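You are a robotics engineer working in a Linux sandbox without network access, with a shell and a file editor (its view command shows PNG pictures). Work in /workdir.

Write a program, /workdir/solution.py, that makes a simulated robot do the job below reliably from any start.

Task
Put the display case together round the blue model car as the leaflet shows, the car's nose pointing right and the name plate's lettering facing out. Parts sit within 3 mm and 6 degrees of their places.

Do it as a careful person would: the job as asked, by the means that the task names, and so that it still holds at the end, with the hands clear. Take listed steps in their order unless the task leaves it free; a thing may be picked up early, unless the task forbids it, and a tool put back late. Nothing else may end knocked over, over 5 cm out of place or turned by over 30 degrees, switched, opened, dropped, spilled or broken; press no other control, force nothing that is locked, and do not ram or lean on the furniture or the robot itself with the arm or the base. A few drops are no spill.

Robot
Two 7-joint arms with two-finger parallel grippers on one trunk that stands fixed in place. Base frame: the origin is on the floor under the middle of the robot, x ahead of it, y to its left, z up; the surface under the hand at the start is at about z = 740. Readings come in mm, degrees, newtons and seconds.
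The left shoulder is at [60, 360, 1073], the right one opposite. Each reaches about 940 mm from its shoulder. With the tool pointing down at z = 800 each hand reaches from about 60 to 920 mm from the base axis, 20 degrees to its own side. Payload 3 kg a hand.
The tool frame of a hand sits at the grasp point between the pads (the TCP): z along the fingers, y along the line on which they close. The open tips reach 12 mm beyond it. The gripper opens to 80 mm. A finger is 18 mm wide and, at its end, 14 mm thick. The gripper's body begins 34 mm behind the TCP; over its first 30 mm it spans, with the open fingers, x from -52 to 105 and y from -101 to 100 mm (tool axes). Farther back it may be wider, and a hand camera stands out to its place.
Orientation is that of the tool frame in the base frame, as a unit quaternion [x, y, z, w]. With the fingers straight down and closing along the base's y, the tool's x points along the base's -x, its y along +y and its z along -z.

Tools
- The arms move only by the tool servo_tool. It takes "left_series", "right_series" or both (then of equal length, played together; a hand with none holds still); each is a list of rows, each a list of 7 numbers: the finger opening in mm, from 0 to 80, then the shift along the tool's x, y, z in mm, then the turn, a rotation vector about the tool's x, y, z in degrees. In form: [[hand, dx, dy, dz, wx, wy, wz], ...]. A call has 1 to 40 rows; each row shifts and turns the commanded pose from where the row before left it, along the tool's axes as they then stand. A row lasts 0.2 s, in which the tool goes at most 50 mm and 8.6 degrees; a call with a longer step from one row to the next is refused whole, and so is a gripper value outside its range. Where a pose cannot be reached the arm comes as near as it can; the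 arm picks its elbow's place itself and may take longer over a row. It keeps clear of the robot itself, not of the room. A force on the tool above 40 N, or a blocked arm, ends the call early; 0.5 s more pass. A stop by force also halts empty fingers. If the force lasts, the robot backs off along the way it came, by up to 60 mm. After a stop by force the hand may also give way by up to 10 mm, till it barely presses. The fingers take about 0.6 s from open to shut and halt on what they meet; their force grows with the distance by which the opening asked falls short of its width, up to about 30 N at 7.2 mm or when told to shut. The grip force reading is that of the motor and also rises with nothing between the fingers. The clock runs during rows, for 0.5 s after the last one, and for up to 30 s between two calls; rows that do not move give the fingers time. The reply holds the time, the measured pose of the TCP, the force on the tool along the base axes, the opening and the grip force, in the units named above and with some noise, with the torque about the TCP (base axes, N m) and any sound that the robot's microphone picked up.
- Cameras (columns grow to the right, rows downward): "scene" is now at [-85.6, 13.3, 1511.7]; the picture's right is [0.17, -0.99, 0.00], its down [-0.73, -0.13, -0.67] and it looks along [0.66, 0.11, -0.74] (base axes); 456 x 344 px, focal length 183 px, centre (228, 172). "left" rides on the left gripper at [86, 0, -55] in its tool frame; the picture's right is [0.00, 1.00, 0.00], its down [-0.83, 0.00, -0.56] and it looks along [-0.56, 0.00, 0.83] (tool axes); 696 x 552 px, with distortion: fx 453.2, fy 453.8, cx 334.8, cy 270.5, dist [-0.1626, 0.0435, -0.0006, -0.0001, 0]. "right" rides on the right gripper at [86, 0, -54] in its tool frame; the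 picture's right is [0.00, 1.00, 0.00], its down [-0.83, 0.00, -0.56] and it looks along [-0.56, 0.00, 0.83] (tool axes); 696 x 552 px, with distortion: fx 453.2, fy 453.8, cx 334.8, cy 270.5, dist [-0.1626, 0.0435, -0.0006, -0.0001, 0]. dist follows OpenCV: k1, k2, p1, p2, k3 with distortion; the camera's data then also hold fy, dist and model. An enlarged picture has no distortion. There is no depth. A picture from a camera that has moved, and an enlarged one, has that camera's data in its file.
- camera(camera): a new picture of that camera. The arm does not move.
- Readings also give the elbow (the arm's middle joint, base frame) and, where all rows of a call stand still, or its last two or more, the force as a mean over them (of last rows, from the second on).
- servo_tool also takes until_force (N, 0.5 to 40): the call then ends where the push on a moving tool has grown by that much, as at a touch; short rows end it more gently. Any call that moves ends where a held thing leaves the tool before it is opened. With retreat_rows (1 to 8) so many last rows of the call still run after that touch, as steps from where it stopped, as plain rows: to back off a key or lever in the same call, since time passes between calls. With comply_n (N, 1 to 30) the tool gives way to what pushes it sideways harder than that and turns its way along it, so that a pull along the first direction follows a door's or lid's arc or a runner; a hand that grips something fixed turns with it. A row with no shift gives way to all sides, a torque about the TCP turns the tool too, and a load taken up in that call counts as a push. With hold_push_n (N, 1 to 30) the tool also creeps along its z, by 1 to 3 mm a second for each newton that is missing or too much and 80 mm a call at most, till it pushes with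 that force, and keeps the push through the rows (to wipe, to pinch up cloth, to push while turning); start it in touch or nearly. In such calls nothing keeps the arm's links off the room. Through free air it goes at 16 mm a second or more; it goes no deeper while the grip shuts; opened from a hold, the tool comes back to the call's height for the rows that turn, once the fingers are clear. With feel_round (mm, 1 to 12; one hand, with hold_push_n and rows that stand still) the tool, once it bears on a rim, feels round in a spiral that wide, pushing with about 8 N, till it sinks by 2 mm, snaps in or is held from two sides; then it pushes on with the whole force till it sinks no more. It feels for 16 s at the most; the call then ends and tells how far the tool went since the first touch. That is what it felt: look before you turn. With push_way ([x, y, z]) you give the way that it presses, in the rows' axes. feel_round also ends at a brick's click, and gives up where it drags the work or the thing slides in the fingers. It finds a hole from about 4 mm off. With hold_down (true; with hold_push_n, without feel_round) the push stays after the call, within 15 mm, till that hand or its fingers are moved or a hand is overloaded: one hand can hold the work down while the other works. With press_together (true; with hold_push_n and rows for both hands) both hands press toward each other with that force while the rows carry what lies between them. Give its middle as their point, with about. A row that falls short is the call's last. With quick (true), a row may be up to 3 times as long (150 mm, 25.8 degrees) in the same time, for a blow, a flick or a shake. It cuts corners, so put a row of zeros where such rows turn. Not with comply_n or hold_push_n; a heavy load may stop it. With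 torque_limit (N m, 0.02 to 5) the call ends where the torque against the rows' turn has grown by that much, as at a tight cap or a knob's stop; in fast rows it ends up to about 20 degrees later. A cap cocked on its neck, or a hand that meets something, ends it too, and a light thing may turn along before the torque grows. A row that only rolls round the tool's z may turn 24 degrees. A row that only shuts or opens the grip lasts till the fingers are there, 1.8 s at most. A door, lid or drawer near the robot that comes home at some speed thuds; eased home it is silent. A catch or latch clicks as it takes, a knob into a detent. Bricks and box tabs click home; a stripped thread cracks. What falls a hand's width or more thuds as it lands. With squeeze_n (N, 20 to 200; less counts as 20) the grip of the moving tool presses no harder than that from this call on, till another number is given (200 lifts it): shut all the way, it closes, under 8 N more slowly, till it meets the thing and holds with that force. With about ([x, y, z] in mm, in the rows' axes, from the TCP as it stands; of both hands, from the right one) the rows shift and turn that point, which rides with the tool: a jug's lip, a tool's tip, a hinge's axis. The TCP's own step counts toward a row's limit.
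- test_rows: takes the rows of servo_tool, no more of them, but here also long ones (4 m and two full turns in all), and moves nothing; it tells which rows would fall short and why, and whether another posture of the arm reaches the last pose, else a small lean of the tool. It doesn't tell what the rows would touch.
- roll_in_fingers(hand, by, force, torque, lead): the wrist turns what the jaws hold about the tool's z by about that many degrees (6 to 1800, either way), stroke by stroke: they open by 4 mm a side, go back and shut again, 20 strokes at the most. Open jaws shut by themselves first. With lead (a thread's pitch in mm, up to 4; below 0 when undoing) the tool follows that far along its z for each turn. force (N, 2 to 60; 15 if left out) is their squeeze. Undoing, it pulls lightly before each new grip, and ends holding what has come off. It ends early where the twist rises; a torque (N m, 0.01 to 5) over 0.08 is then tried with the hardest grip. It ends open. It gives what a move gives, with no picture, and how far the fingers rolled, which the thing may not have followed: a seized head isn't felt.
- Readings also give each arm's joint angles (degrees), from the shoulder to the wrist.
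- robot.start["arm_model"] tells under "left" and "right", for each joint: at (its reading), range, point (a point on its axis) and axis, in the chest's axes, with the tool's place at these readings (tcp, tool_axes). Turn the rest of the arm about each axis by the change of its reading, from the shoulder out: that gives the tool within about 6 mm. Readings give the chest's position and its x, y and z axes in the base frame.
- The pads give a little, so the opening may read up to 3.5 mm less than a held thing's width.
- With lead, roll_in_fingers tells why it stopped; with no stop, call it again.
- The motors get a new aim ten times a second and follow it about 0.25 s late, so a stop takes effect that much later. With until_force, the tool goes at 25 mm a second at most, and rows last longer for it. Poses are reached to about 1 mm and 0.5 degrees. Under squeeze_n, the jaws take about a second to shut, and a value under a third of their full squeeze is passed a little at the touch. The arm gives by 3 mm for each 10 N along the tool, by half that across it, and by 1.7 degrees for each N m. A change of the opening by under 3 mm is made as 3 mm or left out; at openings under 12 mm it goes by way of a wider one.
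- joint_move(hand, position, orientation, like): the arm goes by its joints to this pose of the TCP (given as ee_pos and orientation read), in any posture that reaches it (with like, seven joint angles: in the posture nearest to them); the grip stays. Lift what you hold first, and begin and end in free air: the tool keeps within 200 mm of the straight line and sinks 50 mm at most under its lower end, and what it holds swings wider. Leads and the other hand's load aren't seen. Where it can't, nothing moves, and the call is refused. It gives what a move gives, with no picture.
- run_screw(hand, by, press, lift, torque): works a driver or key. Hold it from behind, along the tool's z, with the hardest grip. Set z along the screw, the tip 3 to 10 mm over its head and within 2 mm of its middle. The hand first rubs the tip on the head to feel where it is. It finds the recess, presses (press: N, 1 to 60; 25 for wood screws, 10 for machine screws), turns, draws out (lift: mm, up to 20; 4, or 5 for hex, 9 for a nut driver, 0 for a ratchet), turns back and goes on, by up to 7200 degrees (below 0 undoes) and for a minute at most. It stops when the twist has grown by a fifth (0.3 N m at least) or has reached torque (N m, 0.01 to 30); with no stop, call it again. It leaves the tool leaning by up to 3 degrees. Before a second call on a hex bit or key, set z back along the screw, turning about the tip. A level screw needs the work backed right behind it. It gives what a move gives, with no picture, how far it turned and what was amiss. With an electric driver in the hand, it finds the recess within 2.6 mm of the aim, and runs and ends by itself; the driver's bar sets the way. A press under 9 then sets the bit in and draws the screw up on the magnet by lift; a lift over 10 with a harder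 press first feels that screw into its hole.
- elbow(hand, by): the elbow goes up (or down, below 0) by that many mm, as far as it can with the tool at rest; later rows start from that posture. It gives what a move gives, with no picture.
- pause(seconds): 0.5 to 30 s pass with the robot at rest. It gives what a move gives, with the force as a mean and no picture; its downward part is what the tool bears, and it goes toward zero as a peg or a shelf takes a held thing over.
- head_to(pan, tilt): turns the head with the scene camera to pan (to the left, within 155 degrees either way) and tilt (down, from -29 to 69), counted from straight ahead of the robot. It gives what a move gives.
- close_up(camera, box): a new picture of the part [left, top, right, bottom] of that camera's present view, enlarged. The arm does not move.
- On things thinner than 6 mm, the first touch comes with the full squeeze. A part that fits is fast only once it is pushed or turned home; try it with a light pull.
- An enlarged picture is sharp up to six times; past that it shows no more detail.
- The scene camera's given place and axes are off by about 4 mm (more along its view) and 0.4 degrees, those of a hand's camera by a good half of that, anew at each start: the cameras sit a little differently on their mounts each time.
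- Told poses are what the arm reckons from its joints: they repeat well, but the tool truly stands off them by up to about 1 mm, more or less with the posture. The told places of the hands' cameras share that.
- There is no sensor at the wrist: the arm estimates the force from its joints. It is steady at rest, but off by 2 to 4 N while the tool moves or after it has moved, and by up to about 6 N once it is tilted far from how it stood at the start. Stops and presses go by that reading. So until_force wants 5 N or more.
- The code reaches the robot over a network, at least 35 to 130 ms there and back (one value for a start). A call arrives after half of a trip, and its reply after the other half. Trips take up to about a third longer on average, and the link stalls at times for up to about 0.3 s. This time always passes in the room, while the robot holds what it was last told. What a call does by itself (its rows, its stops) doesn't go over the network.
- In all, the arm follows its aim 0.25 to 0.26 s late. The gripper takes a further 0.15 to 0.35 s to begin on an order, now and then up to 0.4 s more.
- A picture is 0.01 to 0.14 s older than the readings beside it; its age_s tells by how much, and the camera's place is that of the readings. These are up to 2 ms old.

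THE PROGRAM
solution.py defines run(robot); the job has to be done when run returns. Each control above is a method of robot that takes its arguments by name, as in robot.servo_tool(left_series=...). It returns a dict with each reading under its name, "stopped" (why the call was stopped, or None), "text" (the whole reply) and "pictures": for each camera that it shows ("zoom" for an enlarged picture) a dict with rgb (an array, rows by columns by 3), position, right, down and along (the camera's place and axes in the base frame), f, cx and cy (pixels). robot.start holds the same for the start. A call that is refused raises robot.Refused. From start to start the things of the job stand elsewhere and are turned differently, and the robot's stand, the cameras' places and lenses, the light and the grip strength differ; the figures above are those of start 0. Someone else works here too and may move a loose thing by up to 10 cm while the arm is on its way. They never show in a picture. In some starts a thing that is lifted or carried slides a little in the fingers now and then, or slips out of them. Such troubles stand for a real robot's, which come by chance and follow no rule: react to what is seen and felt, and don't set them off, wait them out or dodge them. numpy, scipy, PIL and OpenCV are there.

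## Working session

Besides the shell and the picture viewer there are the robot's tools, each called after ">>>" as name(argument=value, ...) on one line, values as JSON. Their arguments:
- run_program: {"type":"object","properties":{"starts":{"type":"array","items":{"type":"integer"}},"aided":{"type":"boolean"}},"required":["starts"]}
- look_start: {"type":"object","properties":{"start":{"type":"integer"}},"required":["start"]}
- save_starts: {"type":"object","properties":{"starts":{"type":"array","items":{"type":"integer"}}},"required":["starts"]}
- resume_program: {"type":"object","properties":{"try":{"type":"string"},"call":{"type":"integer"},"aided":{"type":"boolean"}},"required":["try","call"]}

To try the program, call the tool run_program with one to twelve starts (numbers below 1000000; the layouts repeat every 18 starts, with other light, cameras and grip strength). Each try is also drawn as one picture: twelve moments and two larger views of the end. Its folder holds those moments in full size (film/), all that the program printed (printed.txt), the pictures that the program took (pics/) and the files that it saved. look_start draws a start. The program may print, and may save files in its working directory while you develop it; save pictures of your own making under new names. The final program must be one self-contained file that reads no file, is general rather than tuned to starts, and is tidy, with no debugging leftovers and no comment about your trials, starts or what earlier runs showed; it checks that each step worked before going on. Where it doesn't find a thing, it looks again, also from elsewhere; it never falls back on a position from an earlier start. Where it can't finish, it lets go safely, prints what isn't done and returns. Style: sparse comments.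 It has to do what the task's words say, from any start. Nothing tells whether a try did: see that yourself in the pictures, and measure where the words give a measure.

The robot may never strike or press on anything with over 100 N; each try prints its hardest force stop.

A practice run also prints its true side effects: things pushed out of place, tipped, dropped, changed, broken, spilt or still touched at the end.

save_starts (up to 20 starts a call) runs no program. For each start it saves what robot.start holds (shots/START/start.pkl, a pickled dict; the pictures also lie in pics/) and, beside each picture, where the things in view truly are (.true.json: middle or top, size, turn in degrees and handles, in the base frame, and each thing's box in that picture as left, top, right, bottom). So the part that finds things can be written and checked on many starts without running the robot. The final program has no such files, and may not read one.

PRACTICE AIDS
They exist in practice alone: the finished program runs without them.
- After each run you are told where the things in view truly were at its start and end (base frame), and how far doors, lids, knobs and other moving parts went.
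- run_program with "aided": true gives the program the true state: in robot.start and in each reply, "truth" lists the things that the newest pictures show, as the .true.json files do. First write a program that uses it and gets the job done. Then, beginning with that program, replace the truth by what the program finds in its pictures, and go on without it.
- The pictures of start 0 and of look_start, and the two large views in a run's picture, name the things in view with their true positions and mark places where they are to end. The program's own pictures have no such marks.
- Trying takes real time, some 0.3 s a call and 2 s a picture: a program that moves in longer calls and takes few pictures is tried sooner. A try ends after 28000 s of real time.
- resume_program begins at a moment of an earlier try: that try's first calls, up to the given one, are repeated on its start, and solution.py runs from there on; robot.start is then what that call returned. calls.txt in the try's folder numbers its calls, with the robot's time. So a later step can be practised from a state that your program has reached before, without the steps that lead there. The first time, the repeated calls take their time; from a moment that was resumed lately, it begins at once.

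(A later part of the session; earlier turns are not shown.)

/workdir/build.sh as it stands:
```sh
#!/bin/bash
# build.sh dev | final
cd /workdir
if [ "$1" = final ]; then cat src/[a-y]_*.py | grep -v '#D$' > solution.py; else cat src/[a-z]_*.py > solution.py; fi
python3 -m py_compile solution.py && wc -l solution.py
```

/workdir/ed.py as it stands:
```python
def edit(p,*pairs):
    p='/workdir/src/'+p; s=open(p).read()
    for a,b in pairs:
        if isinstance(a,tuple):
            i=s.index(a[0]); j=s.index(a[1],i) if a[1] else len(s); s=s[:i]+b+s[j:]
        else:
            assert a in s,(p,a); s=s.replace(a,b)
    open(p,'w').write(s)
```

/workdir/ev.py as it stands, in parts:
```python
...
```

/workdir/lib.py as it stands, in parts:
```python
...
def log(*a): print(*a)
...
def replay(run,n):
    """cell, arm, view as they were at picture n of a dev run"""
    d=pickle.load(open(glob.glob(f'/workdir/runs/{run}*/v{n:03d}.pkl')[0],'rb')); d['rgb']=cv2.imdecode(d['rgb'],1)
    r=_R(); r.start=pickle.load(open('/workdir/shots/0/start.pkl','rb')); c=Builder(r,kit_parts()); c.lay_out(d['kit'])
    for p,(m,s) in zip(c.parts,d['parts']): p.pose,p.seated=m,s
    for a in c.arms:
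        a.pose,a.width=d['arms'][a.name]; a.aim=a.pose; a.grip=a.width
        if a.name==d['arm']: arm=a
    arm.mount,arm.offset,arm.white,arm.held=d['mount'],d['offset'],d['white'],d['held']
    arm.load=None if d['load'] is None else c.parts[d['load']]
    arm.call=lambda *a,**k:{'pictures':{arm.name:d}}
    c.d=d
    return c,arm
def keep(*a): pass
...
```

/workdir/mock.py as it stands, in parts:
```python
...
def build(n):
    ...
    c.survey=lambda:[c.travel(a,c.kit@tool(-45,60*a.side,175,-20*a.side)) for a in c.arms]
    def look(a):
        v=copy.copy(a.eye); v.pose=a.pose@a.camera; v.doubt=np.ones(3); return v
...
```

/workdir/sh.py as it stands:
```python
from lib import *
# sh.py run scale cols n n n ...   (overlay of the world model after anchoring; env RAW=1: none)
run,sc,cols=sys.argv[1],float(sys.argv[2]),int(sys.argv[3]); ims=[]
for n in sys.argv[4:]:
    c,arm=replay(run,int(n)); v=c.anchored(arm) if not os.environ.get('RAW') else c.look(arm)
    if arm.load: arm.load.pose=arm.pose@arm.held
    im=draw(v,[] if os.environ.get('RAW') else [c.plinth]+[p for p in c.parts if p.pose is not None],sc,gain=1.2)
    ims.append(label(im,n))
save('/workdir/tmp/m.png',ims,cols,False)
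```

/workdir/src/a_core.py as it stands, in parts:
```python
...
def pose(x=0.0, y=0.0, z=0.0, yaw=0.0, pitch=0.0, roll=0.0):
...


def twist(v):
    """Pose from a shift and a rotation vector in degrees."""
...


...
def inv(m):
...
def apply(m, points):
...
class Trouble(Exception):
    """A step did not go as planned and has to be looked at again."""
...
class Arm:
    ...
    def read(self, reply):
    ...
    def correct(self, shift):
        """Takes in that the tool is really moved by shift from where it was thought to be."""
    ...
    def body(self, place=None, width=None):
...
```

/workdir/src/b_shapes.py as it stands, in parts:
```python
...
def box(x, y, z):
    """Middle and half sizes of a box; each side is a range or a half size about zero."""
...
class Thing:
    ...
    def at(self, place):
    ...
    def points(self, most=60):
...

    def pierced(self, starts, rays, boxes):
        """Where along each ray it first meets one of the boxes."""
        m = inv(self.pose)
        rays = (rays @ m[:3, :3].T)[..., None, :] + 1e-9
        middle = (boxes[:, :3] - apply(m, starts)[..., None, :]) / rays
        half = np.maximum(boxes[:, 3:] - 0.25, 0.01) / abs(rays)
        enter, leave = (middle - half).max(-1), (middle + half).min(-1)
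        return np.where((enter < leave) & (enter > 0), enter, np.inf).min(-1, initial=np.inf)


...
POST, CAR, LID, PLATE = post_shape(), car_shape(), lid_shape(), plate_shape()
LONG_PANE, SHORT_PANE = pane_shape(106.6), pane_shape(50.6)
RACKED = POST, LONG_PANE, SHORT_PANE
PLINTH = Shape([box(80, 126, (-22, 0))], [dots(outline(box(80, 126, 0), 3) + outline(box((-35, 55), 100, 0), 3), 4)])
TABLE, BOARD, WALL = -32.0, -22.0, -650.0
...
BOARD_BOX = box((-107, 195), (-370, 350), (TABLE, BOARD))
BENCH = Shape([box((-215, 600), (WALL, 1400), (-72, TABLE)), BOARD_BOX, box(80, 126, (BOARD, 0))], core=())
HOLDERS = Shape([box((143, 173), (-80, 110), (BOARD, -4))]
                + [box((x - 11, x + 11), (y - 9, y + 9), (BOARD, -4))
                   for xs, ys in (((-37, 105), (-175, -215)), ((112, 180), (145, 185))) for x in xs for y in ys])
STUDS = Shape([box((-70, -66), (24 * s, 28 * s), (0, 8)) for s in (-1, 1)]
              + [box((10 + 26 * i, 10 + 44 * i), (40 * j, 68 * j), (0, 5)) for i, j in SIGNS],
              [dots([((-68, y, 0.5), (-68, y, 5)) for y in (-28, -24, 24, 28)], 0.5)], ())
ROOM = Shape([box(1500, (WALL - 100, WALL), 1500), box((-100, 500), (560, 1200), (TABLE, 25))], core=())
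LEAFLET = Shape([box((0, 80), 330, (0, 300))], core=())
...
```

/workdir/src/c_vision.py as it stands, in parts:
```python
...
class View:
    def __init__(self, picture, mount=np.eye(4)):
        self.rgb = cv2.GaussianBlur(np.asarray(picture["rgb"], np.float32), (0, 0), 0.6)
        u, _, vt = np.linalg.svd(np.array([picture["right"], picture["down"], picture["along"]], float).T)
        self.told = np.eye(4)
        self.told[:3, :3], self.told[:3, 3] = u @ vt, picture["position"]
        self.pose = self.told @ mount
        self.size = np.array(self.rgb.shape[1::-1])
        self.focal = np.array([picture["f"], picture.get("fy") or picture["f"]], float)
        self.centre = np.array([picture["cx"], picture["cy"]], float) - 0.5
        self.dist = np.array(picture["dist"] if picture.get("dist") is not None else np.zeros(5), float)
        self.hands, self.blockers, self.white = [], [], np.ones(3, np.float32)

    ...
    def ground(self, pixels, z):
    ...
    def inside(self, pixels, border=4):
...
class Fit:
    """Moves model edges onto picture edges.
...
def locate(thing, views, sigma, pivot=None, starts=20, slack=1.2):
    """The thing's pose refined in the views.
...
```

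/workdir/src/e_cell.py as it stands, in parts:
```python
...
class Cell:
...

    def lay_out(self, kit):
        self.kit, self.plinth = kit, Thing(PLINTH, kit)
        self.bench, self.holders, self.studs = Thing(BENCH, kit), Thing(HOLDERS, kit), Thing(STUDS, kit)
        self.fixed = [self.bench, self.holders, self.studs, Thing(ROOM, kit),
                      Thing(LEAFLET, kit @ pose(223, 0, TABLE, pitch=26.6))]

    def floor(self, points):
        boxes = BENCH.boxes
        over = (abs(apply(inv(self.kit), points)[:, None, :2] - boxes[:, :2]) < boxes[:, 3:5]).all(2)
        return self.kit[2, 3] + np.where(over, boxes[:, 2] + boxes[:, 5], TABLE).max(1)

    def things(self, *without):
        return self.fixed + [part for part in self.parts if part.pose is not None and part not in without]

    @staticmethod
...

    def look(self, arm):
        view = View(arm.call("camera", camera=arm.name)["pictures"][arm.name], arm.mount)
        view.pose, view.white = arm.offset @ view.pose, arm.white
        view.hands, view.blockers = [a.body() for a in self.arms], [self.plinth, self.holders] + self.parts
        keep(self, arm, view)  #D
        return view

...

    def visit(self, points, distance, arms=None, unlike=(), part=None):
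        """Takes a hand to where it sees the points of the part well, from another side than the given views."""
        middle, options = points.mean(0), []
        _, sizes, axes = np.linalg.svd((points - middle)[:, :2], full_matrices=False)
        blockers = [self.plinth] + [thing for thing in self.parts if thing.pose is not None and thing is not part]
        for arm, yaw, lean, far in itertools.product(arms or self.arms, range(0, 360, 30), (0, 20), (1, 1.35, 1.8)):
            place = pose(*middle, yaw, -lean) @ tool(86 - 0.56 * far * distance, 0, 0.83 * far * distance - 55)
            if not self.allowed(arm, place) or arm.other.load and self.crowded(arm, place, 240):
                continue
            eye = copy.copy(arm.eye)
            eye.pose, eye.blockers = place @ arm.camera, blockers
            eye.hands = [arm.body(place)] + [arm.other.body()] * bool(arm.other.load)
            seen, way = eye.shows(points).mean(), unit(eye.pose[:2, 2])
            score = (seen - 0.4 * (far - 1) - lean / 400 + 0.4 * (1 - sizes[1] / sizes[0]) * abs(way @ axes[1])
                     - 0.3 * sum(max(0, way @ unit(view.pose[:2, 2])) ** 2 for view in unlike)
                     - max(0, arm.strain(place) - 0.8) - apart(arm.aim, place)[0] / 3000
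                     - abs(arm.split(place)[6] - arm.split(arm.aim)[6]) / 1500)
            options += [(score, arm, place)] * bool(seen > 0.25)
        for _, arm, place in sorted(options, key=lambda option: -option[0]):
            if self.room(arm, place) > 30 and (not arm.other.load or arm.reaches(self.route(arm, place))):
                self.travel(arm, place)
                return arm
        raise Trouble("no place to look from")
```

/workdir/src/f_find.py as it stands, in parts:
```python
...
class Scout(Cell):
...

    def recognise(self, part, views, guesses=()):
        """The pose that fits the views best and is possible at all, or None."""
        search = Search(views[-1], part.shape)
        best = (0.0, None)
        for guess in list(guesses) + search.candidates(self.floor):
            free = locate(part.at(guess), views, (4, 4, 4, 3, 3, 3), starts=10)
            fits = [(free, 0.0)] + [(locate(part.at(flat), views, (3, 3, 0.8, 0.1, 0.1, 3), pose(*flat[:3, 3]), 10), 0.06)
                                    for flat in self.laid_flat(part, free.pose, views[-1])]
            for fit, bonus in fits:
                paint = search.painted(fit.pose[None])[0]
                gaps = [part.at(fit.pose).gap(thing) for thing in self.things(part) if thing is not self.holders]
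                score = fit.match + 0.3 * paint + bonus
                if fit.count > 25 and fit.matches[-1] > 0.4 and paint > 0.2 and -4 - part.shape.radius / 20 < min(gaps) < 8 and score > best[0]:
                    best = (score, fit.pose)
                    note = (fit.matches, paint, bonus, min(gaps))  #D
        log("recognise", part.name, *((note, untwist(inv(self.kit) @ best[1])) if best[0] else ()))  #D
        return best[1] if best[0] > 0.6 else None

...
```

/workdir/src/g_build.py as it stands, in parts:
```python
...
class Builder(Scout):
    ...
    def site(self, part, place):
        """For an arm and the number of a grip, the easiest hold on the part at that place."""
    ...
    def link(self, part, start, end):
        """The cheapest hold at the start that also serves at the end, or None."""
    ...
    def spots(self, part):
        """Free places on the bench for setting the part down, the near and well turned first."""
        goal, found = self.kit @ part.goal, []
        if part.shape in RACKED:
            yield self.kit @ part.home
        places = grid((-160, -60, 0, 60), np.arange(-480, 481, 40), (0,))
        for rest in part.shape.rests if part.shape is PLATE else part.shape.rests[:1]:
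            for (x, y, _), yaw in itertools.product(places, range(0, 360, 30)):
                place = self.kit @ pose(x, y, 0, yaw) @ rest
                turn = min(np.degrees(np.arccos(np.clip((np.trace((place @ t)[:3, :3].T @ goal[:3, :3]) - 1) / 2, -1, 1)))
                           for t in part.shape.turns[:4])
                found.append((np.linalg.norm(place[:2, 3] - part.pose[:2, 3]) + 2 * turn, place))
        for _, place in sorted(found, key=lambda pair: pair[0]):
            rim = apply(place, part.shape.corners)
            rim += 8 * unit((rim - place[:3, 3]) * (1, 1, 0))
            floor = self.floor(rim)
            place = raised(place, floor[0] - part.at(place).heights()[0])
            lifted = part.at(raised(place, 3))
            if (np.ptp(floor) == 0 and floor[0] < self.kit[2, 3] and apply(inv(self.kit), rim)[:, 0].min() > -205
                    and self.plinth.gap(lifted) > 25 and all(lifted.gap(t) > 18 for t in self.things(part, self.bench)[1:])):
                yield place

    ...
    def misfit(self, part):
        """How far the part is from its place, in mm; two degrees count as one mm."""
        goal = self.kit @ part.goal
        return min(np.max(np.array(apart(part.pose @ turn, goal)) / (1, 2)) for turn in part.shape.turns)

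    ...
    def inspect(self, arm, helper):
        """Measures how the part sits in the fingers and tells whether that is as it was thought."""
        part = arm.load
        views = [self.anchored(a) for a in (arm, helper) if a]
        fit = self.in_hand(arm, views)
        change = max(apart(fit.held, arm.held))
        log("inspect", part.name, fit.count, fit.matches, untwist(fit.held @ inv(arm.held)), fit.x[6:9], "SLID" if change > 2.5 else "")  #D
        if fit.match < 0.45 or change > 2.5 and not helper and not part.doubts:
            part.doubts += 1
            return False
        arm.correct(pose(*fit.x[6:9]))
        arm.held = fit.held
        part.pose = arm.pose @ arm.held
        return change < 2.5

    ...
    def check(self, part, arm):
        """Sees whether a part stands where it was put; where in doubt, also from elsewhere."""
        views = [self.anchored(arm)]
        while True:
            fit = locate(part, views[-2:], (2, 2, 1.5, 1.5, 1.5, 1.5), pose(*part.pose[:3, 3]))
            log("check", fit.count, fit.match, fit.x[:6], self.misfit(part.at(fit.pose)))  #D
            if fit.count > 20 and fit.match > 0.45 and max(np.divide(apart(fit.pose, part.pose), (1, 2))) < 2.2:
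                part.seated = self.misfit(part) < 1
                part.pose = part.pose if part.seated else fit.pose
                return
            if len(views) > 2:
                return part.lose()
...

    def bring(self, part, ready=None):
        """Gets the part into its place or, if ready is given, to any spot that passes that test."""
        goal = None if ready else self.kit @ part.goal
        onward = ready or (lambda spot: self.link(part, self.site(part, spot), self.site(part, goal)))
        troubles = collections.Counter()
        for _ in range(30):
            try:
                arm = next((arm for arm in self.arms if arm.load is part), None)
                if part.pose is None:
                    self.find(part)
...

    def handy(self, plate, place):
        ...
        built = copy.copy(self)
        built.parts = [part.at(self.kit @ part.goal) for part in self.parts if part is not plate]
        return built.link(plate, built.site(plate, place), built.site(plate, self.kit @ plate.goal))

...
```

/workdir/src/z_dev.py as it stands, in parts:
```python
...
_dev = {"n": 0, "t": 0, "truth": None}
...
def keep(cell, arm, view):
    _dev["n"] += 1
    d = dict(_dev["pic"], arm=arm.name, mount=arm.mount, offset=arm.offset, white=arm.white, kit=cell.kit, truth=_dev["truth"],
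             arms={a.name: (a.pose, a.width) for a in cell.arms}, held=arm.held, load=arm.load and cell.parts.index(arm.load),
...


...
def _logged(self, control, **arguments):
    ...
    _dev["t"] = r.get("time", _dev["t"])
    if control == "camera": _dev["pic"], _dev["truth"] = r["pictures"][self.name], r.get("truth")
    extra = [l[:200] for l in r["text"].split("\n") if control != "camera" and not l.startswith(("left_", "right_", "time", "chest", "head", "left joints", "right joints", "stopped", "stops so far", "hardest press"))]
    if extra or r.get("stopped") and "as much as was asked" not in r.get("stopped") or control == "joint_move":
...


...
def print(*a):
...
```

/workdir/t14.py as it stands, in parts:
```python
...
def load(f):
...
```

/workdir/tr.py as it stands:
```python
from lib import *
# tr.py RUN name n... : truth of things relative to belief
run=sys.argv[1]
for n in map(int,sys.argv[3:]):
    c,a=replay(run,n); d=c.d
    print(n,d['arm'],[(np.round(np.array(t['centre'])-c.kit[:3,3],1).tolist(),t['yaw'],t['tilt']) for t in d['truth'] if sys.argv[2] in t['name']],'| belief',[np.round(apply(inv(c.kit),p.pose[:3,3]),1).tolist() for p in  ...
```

View /workdir/tmp/m.png

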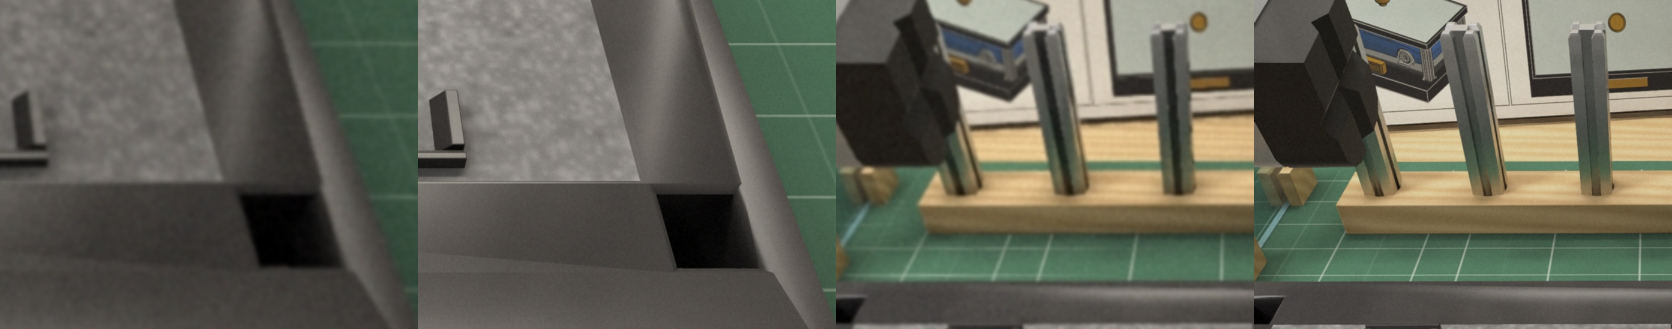

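```bash
cd /workdir && python3 - <<'E'
from ed import edit
edit('b_shapes.py',
("BOARD_BOX, box(80, 126, (BOARD, 0))], core=())","BOARD_BOX], core=())"),
("    def pierced(self",'''    def covers(self, points, slack):
        """Which points lie in the thing or within slack of it."""
        boxes = self.shape.boxes
        return (abs(apply(inv(self.pose), points)[:, None] - boxes[:, :3]) < boxes[:, 3:] + slack).all(2).any(1)

    def pierced(self'''))
edit('c_vision.py',("        self.hands, self.blockers, self.white = [], [], np.ones(3, np.float32)","        self.hands, self.blockers, self.details, self.white = [], [], [], np.ones(3, np.float32)"))
edit('e_cell.py',
(("    def lay_out(","    def things("),
'''    def lay_out(self, kit):
        self.kit = kit
        self.solid = self.bench, self.plinth, self.studs = Thing(BENCH, kit), Thing(PLINTH, kit), Thing(STUDS, kit)
        self.holders = Thing(HOLDERS, kit)
        self.fixed = [*self.solid, self.holders, Thing(ROOM, kit), Thing(LEAFLET, kit @ pose(223, 0, TABLE, pitch=26.6))]

    def goal(self, part):
        return self.plinth.pose @ part.goal

    def floor(self, points):
        level = np.array(points) * (1, 1, 0) + (0, 0, self.kit[2, 3] + BOARD)
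        return self.kit[2, 3] + np.select([thing.covers(level, (0, 0, 1)) for thing in (self.plinth, self.bench)], (0, BOARD), TABLE)

'''),
(("    def look(self","    def visit("),
'''    def look(self, arm, box=None):
        if box is None:
            view = View(arm.call("camera", camera=arm.name)["pictures"][arm.name], arm.mount)
        else:
            view = View(arm.call("close_up", camera=arm.name, box=box)["pictures"]["zoom"], arm.mount)
        view.pose, view.white = arm.offset @ view.pose, arm.white
        view.hands, view.blockers = [a.body() for a in self.arms], [self.plinth, self.holders] + self.parts
        keep(self, arm, view)  #D
        return view

    def anchored(self, arm, details=()):
        """A look, enlarged at the given points, that also sets the arm's reckoning right by the plinth and its posts."""
        view = self.look(arm)
        for pixel in map(view.pixels, details):
            if view.inside(pixel, 30):
                corner = np.clip(pixel - view.size / 9, 0, view.size * 7 / 9)
                view.details.append(self.look(arm, np.r_[corner, corner + view.size * 2 / 9].astype(int).tolist()))
        marks = [self.plinth] + [part for part in self.parts if part.seated and part.shape is POST]
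        marks += [self.studs] * bool(arm.load and arm.load.shape is PLATE)
        pivot = pose(*view.ground([view.centre], self.kit[2, 3])[0])
        sights = list(itertools.product([view] + view.details, marks))
        chains = [(inv(seen.pose) @ pivot, inv(pivot) @ mark.pose) for seen, mark in sights]
        fit = Fit(sights, lambda x: [near @ twist(x) @ rest for near, rest in chains], (1.8, 1.8, 1.5, 0.25, 0.25, 0.4), 15)
        view.doubt = np.full(3, 2.0)
        log("anchor", arm.name, fit.count, fit.match, fit.x, fit.spread[:3])  #D
        if fit.count > 25 and fit.match > 0.37:
            view.doubt = 2 * fit.spread[:3] + 0.2
            shift = pivot @ inv(twist(fit.x)) @ inv(pivot)
            for seen in [view] + view.details:
                seen.pose = shift @ seen.pose
            arm.correct(shift)
        elif fit.count > 150:
            self.track_plinth(view)
        return view

    def track_plinth(self, view):
        fit = locate(self.plinth, [view], (10, 10, 1.5, 0.1, 0.1, 3), starts=80)
        log("track", fit.match, fit.x)  #D
        if fit.match > 0.45 and np.abs(fit.x[[0, 1, 5]] * (1, 1, 2)).max() > 4:
            shift = self.plinth.pose @ pose(*fit.x[:2], 0, fit.x[5]) @ inv(self.plinth.pose)
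            for thing in [self.plinth, self.studs] + [part for part in self.parts if part.seated]:
                thing.pose = shift @ thing.pose
            raise Trouble("the plinth has moved")

'''))
edit('f_find.py',
(("                gaps = [part.at(fit.pose)","                    best = (score"),
'''                score = fit.match + 0.3 * paint + bonus
                if fit.count > 25 and fit.matches[-1] > 0.4 and paint > 0.2 and score > best[0] and self.possible(part.at(fit.pose)):
'''),
("(fit.matches, paint, bonus, min(gaps))","(fit.matches, paint, bonus)"),
("    def recognise(",'''    def possible(self, part):
        """Whether the part would rest on something there and not be where something else is."""
        others = [other for other in self.parts if other.pose is not None and other is not part.original]
        gap = min(part.gap(thing) for thing in [*self.solid, *others])
        return -4 - part.shape.radius / 20 < gap < 8 and all(other.covers(part.points(), 1.5).mean() < 0.4 for other in others)

    def recognise('''))
edit('g_build.py',
("        goal, found = self.kit @ part.goal, []","        goal, found = self.goal(part), []"),
("        goal = self.kit @ part.goal\n        return min(","        goal = self.goal(part)\n        return min("),
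("all(lifted.gap(t) > 18 for t in self.things(part, self.bench)[1:])","all(lifted.gap(t) > 18 for t in self.things(part) if t is not self.bench)"),
("[part.at(self.kit @ part.goal) for","[part.at(self.goal(part)) for"),
("built.site(plate, self.kit @ plate.goal)","built.site(plate, self.goal(plate))"),
('''        goal = None if ready else self.kit @ part.goal
        onward = ready or (lambda spot: self.link(part, self.site(part, spot), self.site(part, goal)))
''','''        onward = ready or (lambda spot: self.link(part, self.site(part, spot), self.site(part, self.goal(part))))
'''),
('''            try:
                arm = next((arm''','''            goal = None if ready else self.goal(part)
            try:
                arm = next((arm'''),
('''        views = [self.anchored(a) for a in (arm, helper) if a]
''','''        views = [self.anchored(arm)]
        if helper:
            ends = apply(part.pose, np.outer((-1, 1), (part.shape.boxes[0, 3], 0, 0))) - (0, 0, 45)
            views.append(self.anchored(helper, ends if part.shape in PANES else ()))
            views += views[1].details
'''))
edit('b_shapes.py',("LONG_PANE, SHORT_PANE = pane","PANES = LONG_PANE, SHORT_PANE = pane"))
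s=open('src/z_dev.py').read()
s=s.replace('''if control == "camera": _dev["pic"], _dev["truth"] = r["pictures"][self.name], r.get("truth")''','''if control == "camera": _dev["pic"], _dev["truth"] = r["pictures"][self.name], r.get("truth")
    if control == "close_up": _dev["pic"] = r["pictures"]["zoom"]''').replace('if control != "camera" and not','if control not in ("camera", "close_up") and not')
s=s.replace("kit=cell.kit,","kit=cell.kit, plinth=cell.plinth.pose,")
open('src/z_dev.py','w').write(s)
s=open('lib.py').read()
s=s.replace("    arm.call=lambda *a,**k:{'pictures':{arm.name:d}}\n","""    if 'plinth' in d: c.plinth.pose=c.studs.pose=d['plinth']
    k=[n]
    def call(control,**kw):
        if control=='camera': k[0]=n; return {'pictures':{arm.name:d}}
        k[0]+=1; z=pickle.load(open(glob.glob(f'/workdir/runs/{run}*/v{k[0]:03d}.pkl')[0],'rb')); z['rgb']=cv2.imdecode(z['rgb'],1); return {'pictures':{'zoom':z}}
    arm.call=call
""")
open('lib.py','w').write(s)
s=open('mock.py').read(); s=s.replace("def look(a):","def look(a,*k):"); open('mock.py','w').write(s)
E
cat > t29.py <<'E'
from lib import *
for n in (63,64,67,68):
    c,a=replay('029_start4',n)
    try: c.anchored(a)
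    except Trouble as t: print(t)
c,a=replay('029_start4',59); v=c.anchored(a); p=c.parts[8]; print(p.name,p.pose); g=c.recognise(p,[v])
c,a=replay('029_start4',60); c.recognise(c.parts[8],[v,c.anchored(a)],[g])
c,a=replay('029_start6',5); c.recognise(c.parts[9],[c.anchored(a)])
E
python3 t29.py; python3 mock.py 7 | cut -c1-250
```

```text
anchor left 309 0.21359827745424786 [-0.29  0.69  1.52  0.11 -0.   -0.27] [0.29 0.19 0.53]
track 0.45289709245908405 [ 3.35 -7.2   1.91  0.   -0.02 -2.66]
the plinth has moved
anchor right 398 0.22906216397309567 [ 0.89 -1.46  1.48 -0.27  0.03  0.05] [0.55 0.84 0.98]
track 0.7562066841357 [10.67 -0.1  -0.15  0.    0.   -2.7 ]
the plinth has moved
anchor left 285 0.17961359470699206 [ 0.02  0.17  1.15  0.37  0.01 -0.3 ] [0.36 0.22 1.07]
track 0.5135894562113984 [ 0.33 -7.26  1.41  0.   -0.01 -2.56]
the plinth has moved
anchor right 463 0.2632555481087545 [ 1.04  0.03  1.97 -0.27  0.06 -0.08] [0.53 0.75 0.97]
track 0.7566979176873088 [10.09 -0.56 -0.08  0.    0.   -2.69]
the plinth has moved
anchor left 260 0.7051405387420344 [ 1.46  0.19 -1.08  0.12 -0.02 -0.08] [0.26 0.27 0.48]
short pane None
recognise short pane (array([0.76]), np.float64(0.9), 0.06) [146.96 185.18  12.04  -0.    -0.     0.15]
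anchor left 240 0.6959042567500084 [ 0.89 -1.03 -0.44 -0.06 -0.12  0.07] [0.26 0.59 0.39]
recognise short pane (array([0.76, 0.83]), np.float64(0.7), 0.06) [146.47 184.67  11.94  -0.03  -0.01   0.04]
anchor left 86 0.8534506830833335 [ 0.82  1.73 -0.2  -0.01 -0.05  0.01] [1.13 0.85 1.12]
recognise lid (array([0.69]), np.float64(0.9968529807196723), 0.0) [119.47 327.91  -5.78  -4.02   1.58  12.86]
7 [457. 115.] cpu 16 sim 452 elbow 162 True plate:L0 via(0,240,-60) post:L-90 post:L-90 post:L-90 post:L-0 car:R47/5 via(0,-480,-90) car:R90 pane:R0 pane:R-0 pane:L0 pane:L0 lid:L54/4 plate:L30/23e
```

```bash
cd /workdir
./build.sh dev
```

```text
1534 solution.py
```

>>> run_program(starts=[4,6,7,9,2,5], aided=true)

```text
start 4: the program ran to its end; ended at 253 s after 164 calls; force stops 0; side effects: none; picture: runs/031_start4/film.png
truly, at the start (base frame, mm): slotted corner post middle [765.0, 55.0, 793.0], turned -90.0 degrees; slotted corner post middle [765.0, 5.0, 793.0], turned -90.0 degrees; slotted corner post middle [765.0, -45.0, 793.0], turned -90.0 degrees; slotted corner post middle [765.0, -95.0, 793.0], turned -90.0 degrees; blue model car middle [648.0, -385.0, 769.0], turned -86.0 degrees; long clear pane middle [640.0, -210.0, 784.0], turned 0.0 degrees; long clear pane middle [640.0, -250.0, 784.0], turned 0.0 degrees; short clear pane middle [752.0, 150.0, 784.0], turned 0.0 degrees; short clear pane middle [752.0, 110.0, 784.0], turned 0.0 degrees; clear case lid middle [572.0, 316.0, 764.0], turned 165.0 degrees; name plate middle [553.0, 143.0, 759.0], turned -19.0 degrees; case plinth middle [607.0, -35.0, 765.0], turned -90.0 degrees; display case project board middle [660.0, -45.0, 754.0], turned -90.0 degrees
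truly, at the end (base frame, mm): slotted corner post middle [671.0, 75.0, 797.0], turned 0.0 degrees; slotted corner post middle [765.0, 5.0, 793.0], turned -90.0 degrees; slotted corner post middle [765.0, -45.0, 793.0], turned -90.0 degrees; slotted corner post middle [765.0, -95.0, 793.0], turned -90.0 degrees; blue model car middle [648.0, -385.0, 769.0], turned -87.0 degrees; long clear pane middle [640.0, -210.0, 784.0], turned 0.0 degrees; long clear pane middle [640.0, -250.0, 784.0], turned 0.0 degrees; short clear pane middle [752.0, 150.0, 784.0], turned 0.0 degrees; short clear pane middle [752.0, 110.0, 784.0], turned 0.0 degrees; clear case lid middle [572.0, 316.0, 764.0], turned 165.0 degrees; name plate middle [547.0, 165.0, 759.0], turned -90.0 degrees
the corner post slipped from the fingers
no place to look from
Stopped: no way to take hold of the corner post
Not done: corner post, corner post, corner post, car, long pane, long pane, short pane, short pane, lid, name plate

start 6: the program ran to its end; ended at 341 s after 242 calls; force stops 0; side effects: none; picture: runs/031_start6/film.png
truly, at the start (base frame, mm): slotted corner post middle [665.0, 105.0, 793.0], turned -90.0 degrees; slotted corner post middle [665.0, 55.0, 793.0], turned -90.0 degrees; slotted corner post middle [665.0, 5.0, 793.0], turned -90.0 degrees; slotted corner post middle [665.0, -45.0, 793.0], turned -90.0 degrees; blue model car middle [541.0, -285.0, 774.0], turned 0.0 degrees; long clear pane middle [540.0, -160.0, 784.0], turned 0.0 degrees; long clear pane middle [540.0, -200.0, 784.0], turned 0.0 degrees; short clear pane middle [652.0, 200.0, 784.0], turned 0.0 degrees; short clear pane middle [652.0, 160.0, 784.0], turned 0.0 degrees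; clear case lid middle [627.0, 343.0, 765.0], turned 13.0 degrees; name plate middle [472.0, 202.0, 759.0], turned 178.0 degrees; display case leaflet middle [857.0, -35.0, 873.0], turned -88.0 degrees; display case project board middle [560.0, 5.0, 754.0], turned -90.0 degrees; case plinth middle [507.0, 15.0, 765.0], turned -90.0 degrees
truly, at the end (base frame, mm): slotted corner post middle [571.0, 125.0, 797.0], turned 0.0 degrees; slotted corner post middle [463.0, 126.0, 797.0], turned 0.0 degrees; slotted corner post middle [463.0, -95.0, 797.0], turned -90.0 degrees; slotted corner post middle [571.0, -95.0, 797.0], turned -180.0 degrees; blue model car middle [517.0, 15.0, 796.0], turned -90.0 degrees; long clear pane middle [571.0, 15.0, 806.0], turned 90.0 degrees; long clear pane middle [464.0, 16.0, 806.0], turned 90.0 degrees; short clear pane middle [620.0, 156.0, 774.0], turned -12.0 degrees; short clear pane middle [518.0, -94.0, 806.0], turned 0.0 degrees; clear case lid middle [627.0, 344.0, 765.0], turned 13.0 degrees; name plate middle [472.0, 202.0, 759.0], turned 178.0 degrees; folded blue t-shirt middle [660.0, 703.0, 771.0], turned -89.0 degrees; folded blue t-shirt middle [663.0, 707.0, 750.0], turned -91.0 degrees
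the short pane slipped from the fingers
Stopped: no way to take hold of the short pane
Not done: short pane, lid, name plate

start 7: the program ran to its end; ended at 508 s after 330 calls; force stops 0; side effects: none; picture: runs/031_start7/film.png
truly, at the start (base frame, mm): slotted corner post middle [615.0, 205.0, 793.0], turned -90.0 degrees; slotted corner post middle [615.0, 155.0, 793.0], turned -90.0 degrees; slotted corner post middle [615.0, 105.0, 793.0], turned -90.0 degrees; slotted corner post middle [615.0, 55.0, 793.0], turned -90.0 degrees; blue model car middle [471.0, -256.0, 769.0], turned 47.0 degrees; long clear pane middle [490.0, -60.0, 784.0], turned 0.0 degrees; long clear pane middle [490.0, -100.0, 784.0], turned 0.0 degrees; short clear pane middle [602.0, 300.0, 784.0], turned 0.0 degrees; short clear pane middle [602.0, 260.0, 784.0], turned 0.0 degrees; clear case lid middle [486.0, 481.0, 765.0], turned 144.0 degrees; name plate middle [440.0, 283.0, 759.0], turned 0.0 degrees; case plinth middle [457.0, 115.0, 765.0], turned -90.0 degrees; display case project board middle [510.0, 105.0, 754.0], turned -90.0 degrees; display case leaflet middle [826.0, 168.0, 873.0], turned -101.0 degrees
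truly, at the end (base frame, mm): slotted corner post middle [521.0, 225.0, 797.0], turned 0.0 degrees; slotted corner post middle [413.0, 225.0, 797.0], turned 0.0 degrees; slotted corner post middle [413.0, 5.0, 797.0], turned -90.0 degrees; slotted corner post middle [521.0, 5.0, 797.0], turned -90.0 degrees; blue model car middle [468.0, 114.0, 796.0], turned -90.0 degrees; long clear pane middle [521.0, 116.0, 806.0], turned 90.0 degrees; long clear pane middle [413.0, 115.0, 806.0], turned 90.0 degrees; short clear pane middle [467.0, 225.0, 806.0], turned 0.0 degrees; short clear pane middle [467.0, 6.0, 806.0], turned 0.0 degrees; clear case lid middle [468.0, 115.0, 849.0], turned 90.0 degrees; name plate middle [389.0, 115.0, 781.0], turned -90.0 degrees; folded blue t-shirt middle [610.0, 803.0, 771.0], turned -89.0 degrees; folded blue t-shirt middle [613.0, 807.0, 750.0], turned -91.0 degrees
the car slipped from the fingers
The display case is complete.

start 9: the program ran to its end; ended at 507 s after 340 calls; force stops 0; side effects: none; picture: runs/031_start9/film.png
truly, at the start (base frame, mm): slotted corner post middle [615.0, 105.0, 793.0], turned -90.0 degrees; slotted corner post middle [615.0, 55.0, 793.0], turned -90.0 degrees; slotted corner post middle [615.0, 5.0, 793.0], turned -90.0 degrees; slotted corner post middle [615.0, -45.0, 793.0], turned -90.0 degrees; blue model car middle [462.0, -364.0, 769.0], turned 114.0 degrees; long clear pane middle [490.0, -160.0, 784.0], turned 0.0 degrees; long clear pane middle [490.0, -200.0, 784.0], turned 0.0 degrees; short clear pane middle [602.0, 200.0, 784.0], turned 0.0 degrees; short clear pane middle [602.0, 160.0, 784.0], turned 0.0 degrees; clear case lid middle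 [460.0, 349.0, 764.0], turned 5.0 degrees; name plate middle [393.0, 193.0, 759.0], turned -142.0 degrees; display case leaflet middle [816.0, 142.0, 873.0], turned -83.0 degrees; case plinth middle [457.0, 15.0, 765.0], turned -90.0 degrees; display case project board middle [510.0, 5.0, 754.0], turned -90.0 degrees
truly, at the end (base frame, mm): slotted corner post middle [521.0, 125.0, 797.0], turned 0.0 degrees; slotted corner post middle [413.0, 125.0, 797.0], turned 0.0 degrees; slotted corner post middle [413.0, -95.0, 797.0], turned -90.0 degrees; slotted corner post middle [521.0, -95.0, 797.0], turned -180.0 degrees; blue model car middle [468.0, 15.0, 796.0], turned -90.0 degrees; long clear pane middle [521.0, 15.0, 806.0], turned 90.0 degrees; long clear pane middle [413.0, 14.0, 806.0], turned 90.0 degrees; short clear pane middle [467.0, 125.0, 806.0], turned 0.0 degrees; short clear pane middle [468.0, -95.0, 806.0], turned 0.0 degrees; clear case lid middle [468.0, 15.0, 849.0], turned 90.0 degrees; name plate middle [389.0, 15.0, 781.0], turned -89.0 degrees; folded blue t-shirt middle [610.0, 703.0, 771.0], turned -89.0 degrees; folded blue t-shirt middle [613.0, 707.0, 750.0], turned -91.0 degrees
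the short pane did not go home
the name plate is not where it was
The display case is complete.

start 2: the program ran to its end; ended at 442 s after 326 calls; force stops 0; side effects: none; picture: runs/031_start2/film.png
truly, at the start (base frame, mm): slotted corner post middle [815.0, 205.0, 793.0], turned -90.0 degrees; slotted corner post middle [815.0, 155.0, 793.0], turned -90.0 degrees; slotted corner post middle [815.0, 105.0, 793.0], turned -90.0 degrees; slotted corner post middle [815.0, 55.0, 793.0], turned -90.0 degrees; blue model car middle [653.0, -257.0, 769.0], turned -113.0 degrees; long clear pane middle [690.0, -60.0, 784.0], turned 0.0 degrees; long clear pane middle [690.0, -100.0, 784.0], turned 0.0 degrees; short clear pane middle [802.0, 300.0, 784.0], turned 0.0 degrees; short clear pane middle [802.0, 260.0, 784.0], turned 0.0 degrees; clear case lid middle [644.0, 413.0, 766.0], turned -10.0 degrees; name plate middle [626.0, 276.0, 759.0], turned -9.0 degrees; case plinth middle [657.0, 115.0, 765.0], turned -90.0 degrees; display case project board middle [710.0, 105.0, 754.0], turned -90.0 degrees
truly, at the end (base frame, mm): slotted corner post middle [721.0, 225.0, 797.0], turned -90.0 degrees; slotted corner post middle [613.0, 225.0, 797.0], turned -90.0 degrees; slotted corner post middle [613.0, 5.0, 797.0], turned -90.0 degrees; slotted corner post middle [721.0, 5.0, 797.0], turned -91.0 degrees; blue model car middle [667.0, 114.0, 796.0], turned -90.0 degrees; long clear pane middle [721.0, 115.0, 806.0], turned -90.0 degrees; long clear pane middle [613.0, 115.0, 806.0], turned 90.0 degrees; short clear pane middle [667.0, 225.0, 806.0], turned 0.0 degrees; short clear pane middle [667.0, 6.0, 806.0],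 turned 0.0 degrees; clear case lid middle [667.0, 115.0, 849.0], turned -90.0 degrees; name plate middle [589.0, 115.0, 781.0], turned -90.0 degrees
The display case is complete.

start 5: the program ran to its end; ended at 499 s after 347 calls; force stops 0; side effects: none; picture: runs/031_start5/film.png
truly, at the start (base frame, mm): slotted corner post middle [815.0, 205.0, 793.0], turned -90.0 degrees; slotted corner post middle [815.0, 155.0, 793.0], turned -90.0 degrees; slotted corner post middle [815.0, 105.0, 793.0], turned -90.0 degrees; slotted corner post middle [815.0, 55.0, 793.0], turned -90.0 degrees; blue model car middle [724.0, -248.0, 769.0], turned 126.0 degrees; long clear pane middle [690.0, -60.0, 784.0], turned 0.0 degrees; long clear pane middle [690.0, -100.0, 784.0], turned 0.0 degrees; short clear pane middle [802.0, 300.0, 784.0], turned 0.0 degrees; short clear pane middle [802.0, 260.0, 784.0], turned 0.0 degrees; clear case lid middle [641.0, 467.0, 766.0], turned 103.0 degrees; name plate middle [640.0, 283.0, 759.0], turned 0.0 degrees; case plinth middle [657.0, 115.0, 765.0], turned -90.0 degrees; display case project board middle [710.0, 105.0, 754.0], turned -90.0 degrees
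truly, at the end (base frame, mm): slotted corner post middle [721.0, 225.0, 797.0], turned -90.0 degrees; slotted corner post middle [613.0, 225.0, 797.0], turned -90.0 degrees; slotted corner post middle [613.0, 5.0, 797.0], turned -90.0 degrees; slotted corner post middle [721.0, 5.0, 797.0], turned -90.0 degrees; blue model car middle [668.0, 115.0, 796.0], turned -90.0 degrees; long clear pane middle [721.0, 115.0, 806.0], turned -90.0 degrees; long clear pane middle [614.0, 115.0, 806.0], turned 90.0 degrees; short clear pane middle [667.0, 225.0, 806.0], turned 0.0 degrees; short clear pane middle [668.0, 5.0, 806.0], turned 0.0 degrees; clear case lid middle [668.0, 115.0, 849.0], turned 90.0 degrees; name plate middle [589.0, 115.0, 781.0], turned -90.0 degrees
the long pane did not go home
The display case is complete.
```

```bash
cd /workdir && python3 ev.py 031 150 | head -60
```

```text
== 031_start2 [' 442 #82 END elbow -370.90 cpu 36.11']
    442 #82 PRINT The display case is complete.
== 031_start4 [' 253 #43 END elbow -416.80 cpu 53.58']
    108 #19 !! servo_tool left stopped in row 5 (left hand): the held thing left the tool; the commanded pose is now the measured one [] [765.61 6.23 851
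    108 #19 PRINT the corner post slipped from the fingers
    116 #20 recognise corner post
    120 #21 recognise corner post
    127 #22 PRINT no place to look from
    130 #23 recognise corner post
    143 #25 recognise corner post
    151 #26 recognise corner post
    162 #28 recognise corner post
    176 #30 recognise corner post
    188 #32 recognise corner post
    192 #33 recognise corner post
    204 #35 recognise corner post
    214 #37 recognise corner post
    224 #39 recognise corner post
    234 #40 recognise corner post
    237 #41 recognise corner post
    246 #43 PRINT Stopped: no way to take hold of the corner post
    253 #43 PRINT Not done: corner post, corner post, corner post, car, long pane, long pane, short pane, short pane, lid, name plate
== 031_start5 [' 499 #90 END elbow -359.90 cpu 46.72']
    321 #58 down True 44.81 [ 0.5 0.16 44.81 0.05 0.64 0. ] [-1.5 0.2 2.2]
    323 #58 PRINT the long pane did not go home
    332 #62 inspect long pane 208 [0.69 0.66 0.35 0.75] [ 0.21 -0.05 -0.61 0.11 12.39 0.08] [-0.01 -0.13 0.47] SLID
    493 #90 !! servo_tool left None ['left hand out of reach, approached as far as the arm can: row 7 (row 7: joint 5, 6 at its end (1 is at the shoulder
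    499 #90 PRINT The display case is complete.
== 031_start6 [' 341 #64 END elbow -453.00 cpu 34.89']
    285 #53 inspect short pane 218 [0.63 0.59 0.75 0.76] [-0.6 0.03 17.82 -0.17 0.26 0.04] [-0.26 0.48 0.18] SLID
    315 #60 !! servo_tool left stopped in row 9 (left hand): the held thing left the tool; the commanded pose is now the measured one ['heard: thud'] [55
    315 #60 PRINT the short pane slipped from the fingers
    317 #61 recognise short pane
    322 #62 recognise short pane
    328 #64 PRINT Stopped: no way to take hold of the short pane
    341 #64 PRINT Not done: short pane, lid, name plate
== 031_start7 [' 508 #78 END elbow -372.10 cpu 47.83']
    217 #34 !! servo_tool right stopped in row 25 (right hand): the held thing left the tool; the commanded pose is now the measured one ['heard: thud'] 
    217 #34 PRINT the car slipped from the fingers
    502 #78 !! servo_tool left None ['left hand out of reach, approached as far as the arm can: row 6 (row 6: joint 6 at its end (1 is at the shoulder); 
    508 #78 PRINT The display case is complete.
== 031_start9 [' 507 #84 END elbow -451.80 cpu 48.36']
    343 #57 down True 68.20 [ 0.53 0.05 68.2 0.25 0.23 0.19] [-0.8 -1.4 -0.7]
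    344 #57 PRINT the short pane did not go home
    448 #76 PRINT the name plate is not where it was
    457 #78 recognise name plate
    507 #84 PRINT The display case is complete.
```

```bash
cd /workdir
sed -n '/#19 PRINT/,$p' runs/031_start4/log.txt | grep -v "anchor\|follow\|joint_m" | cut -c1-130 | grep -v "corner post$" | head -20; RAW=1 python3 sh.py 031_start4 0.7 3 20 21 22 > /dev/null; cp tmp/m.png tmp/a.png; RAW=1 python3 sh.py 031_start6 0.7 3 61 63 64 >/dev/null; python3 -c "
import cv2,numpy as np
cv2.imwrite('tmp/m.png',np.vstack([cv2.imread('tmp/a.png'),cv2.imread('tmp/m.png')]))"; sed -n '/#60 PRINT/,$p' runs/031_start6/log.txt | grep recog | cut -c1-150; python3 tr.py 031_start6 short 63
```

```text
 108 #19 PRINT the corner post slipped from the fingers
 127 #22 recognise corner post ([0.41] 1.00 0.00) [501.75 109.89 -24.91 6.39 94.3 -14.5 ]
 127 #22 PRINT no place to look from
 138 #24 recognise corner post ([0.58] 1.00 0.00) [ 298.08 -117.55 13.68 18.07 4.04 168.2 ]
 159 #27 recognise corner post ([0.48] 1.00 0.06) [ 293.51 -116.92 11.73 -0.01 -0. -3.93]
 166 #29 recognise corner post ([0.8] 0.86 0.00) [111.2 60.44 -15.25 -97.18 42.26 98.11]
 180 #31 recognise corner post ([0.4] 1.00 0.06) [-38.27 58.59 7.01 69.18 69.35 -69.18]
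 199 #34 recognise corner post ([0.53] 1.00 0.00) [ 300.61 -116.51 14.19 5.95 11.83 9.97]
 207 #36 recognise corner post ([0.51] 0.80 0.00) [-108.64 292.18 -2.57 75.03 38.09 -54.28]
 219 #38 recognise corner post ([0.43] 0.81 0.06) [ 274.12 -208.42 -25.32 -75.07 65.34 75.09]
 242 #42 recognise corner post ([0.63] 0.92 0.00) [ 271.01 -175.74 -22.63 48.94 98. -92.13]
 246 #43 recognise corner post ([0.62 0.53] 0.83 0.00) [ 268.65 -177.3 -20.62 47.37 99.58 -93.78]
 253 #43 PRINT Not done: corner post, corner post, corner post, car, long pane, long pane, short pane, short pane, lid, name plate
 253 #43 END elbow -416.80 cpu 53.58
 317 #61 recognise short pane
 322 #62 recognise short pane
 324 #63 recognise short pane ([0.79] 0.50 0.00) [101.56 -10.57 -0.4 60.27 -59.04 -75.8 ]
 328 #64 recognise short pane ([0.82 0.8 ] 0.50 0.00) [102.94 32.61 -1.8 84.55 85.16 57.6 ]
63 left [([112.2, 141.1, 1.6], -12.0, 71), ([10.2, -108.9, 33.6], 0.0, 0)] | belief []
```

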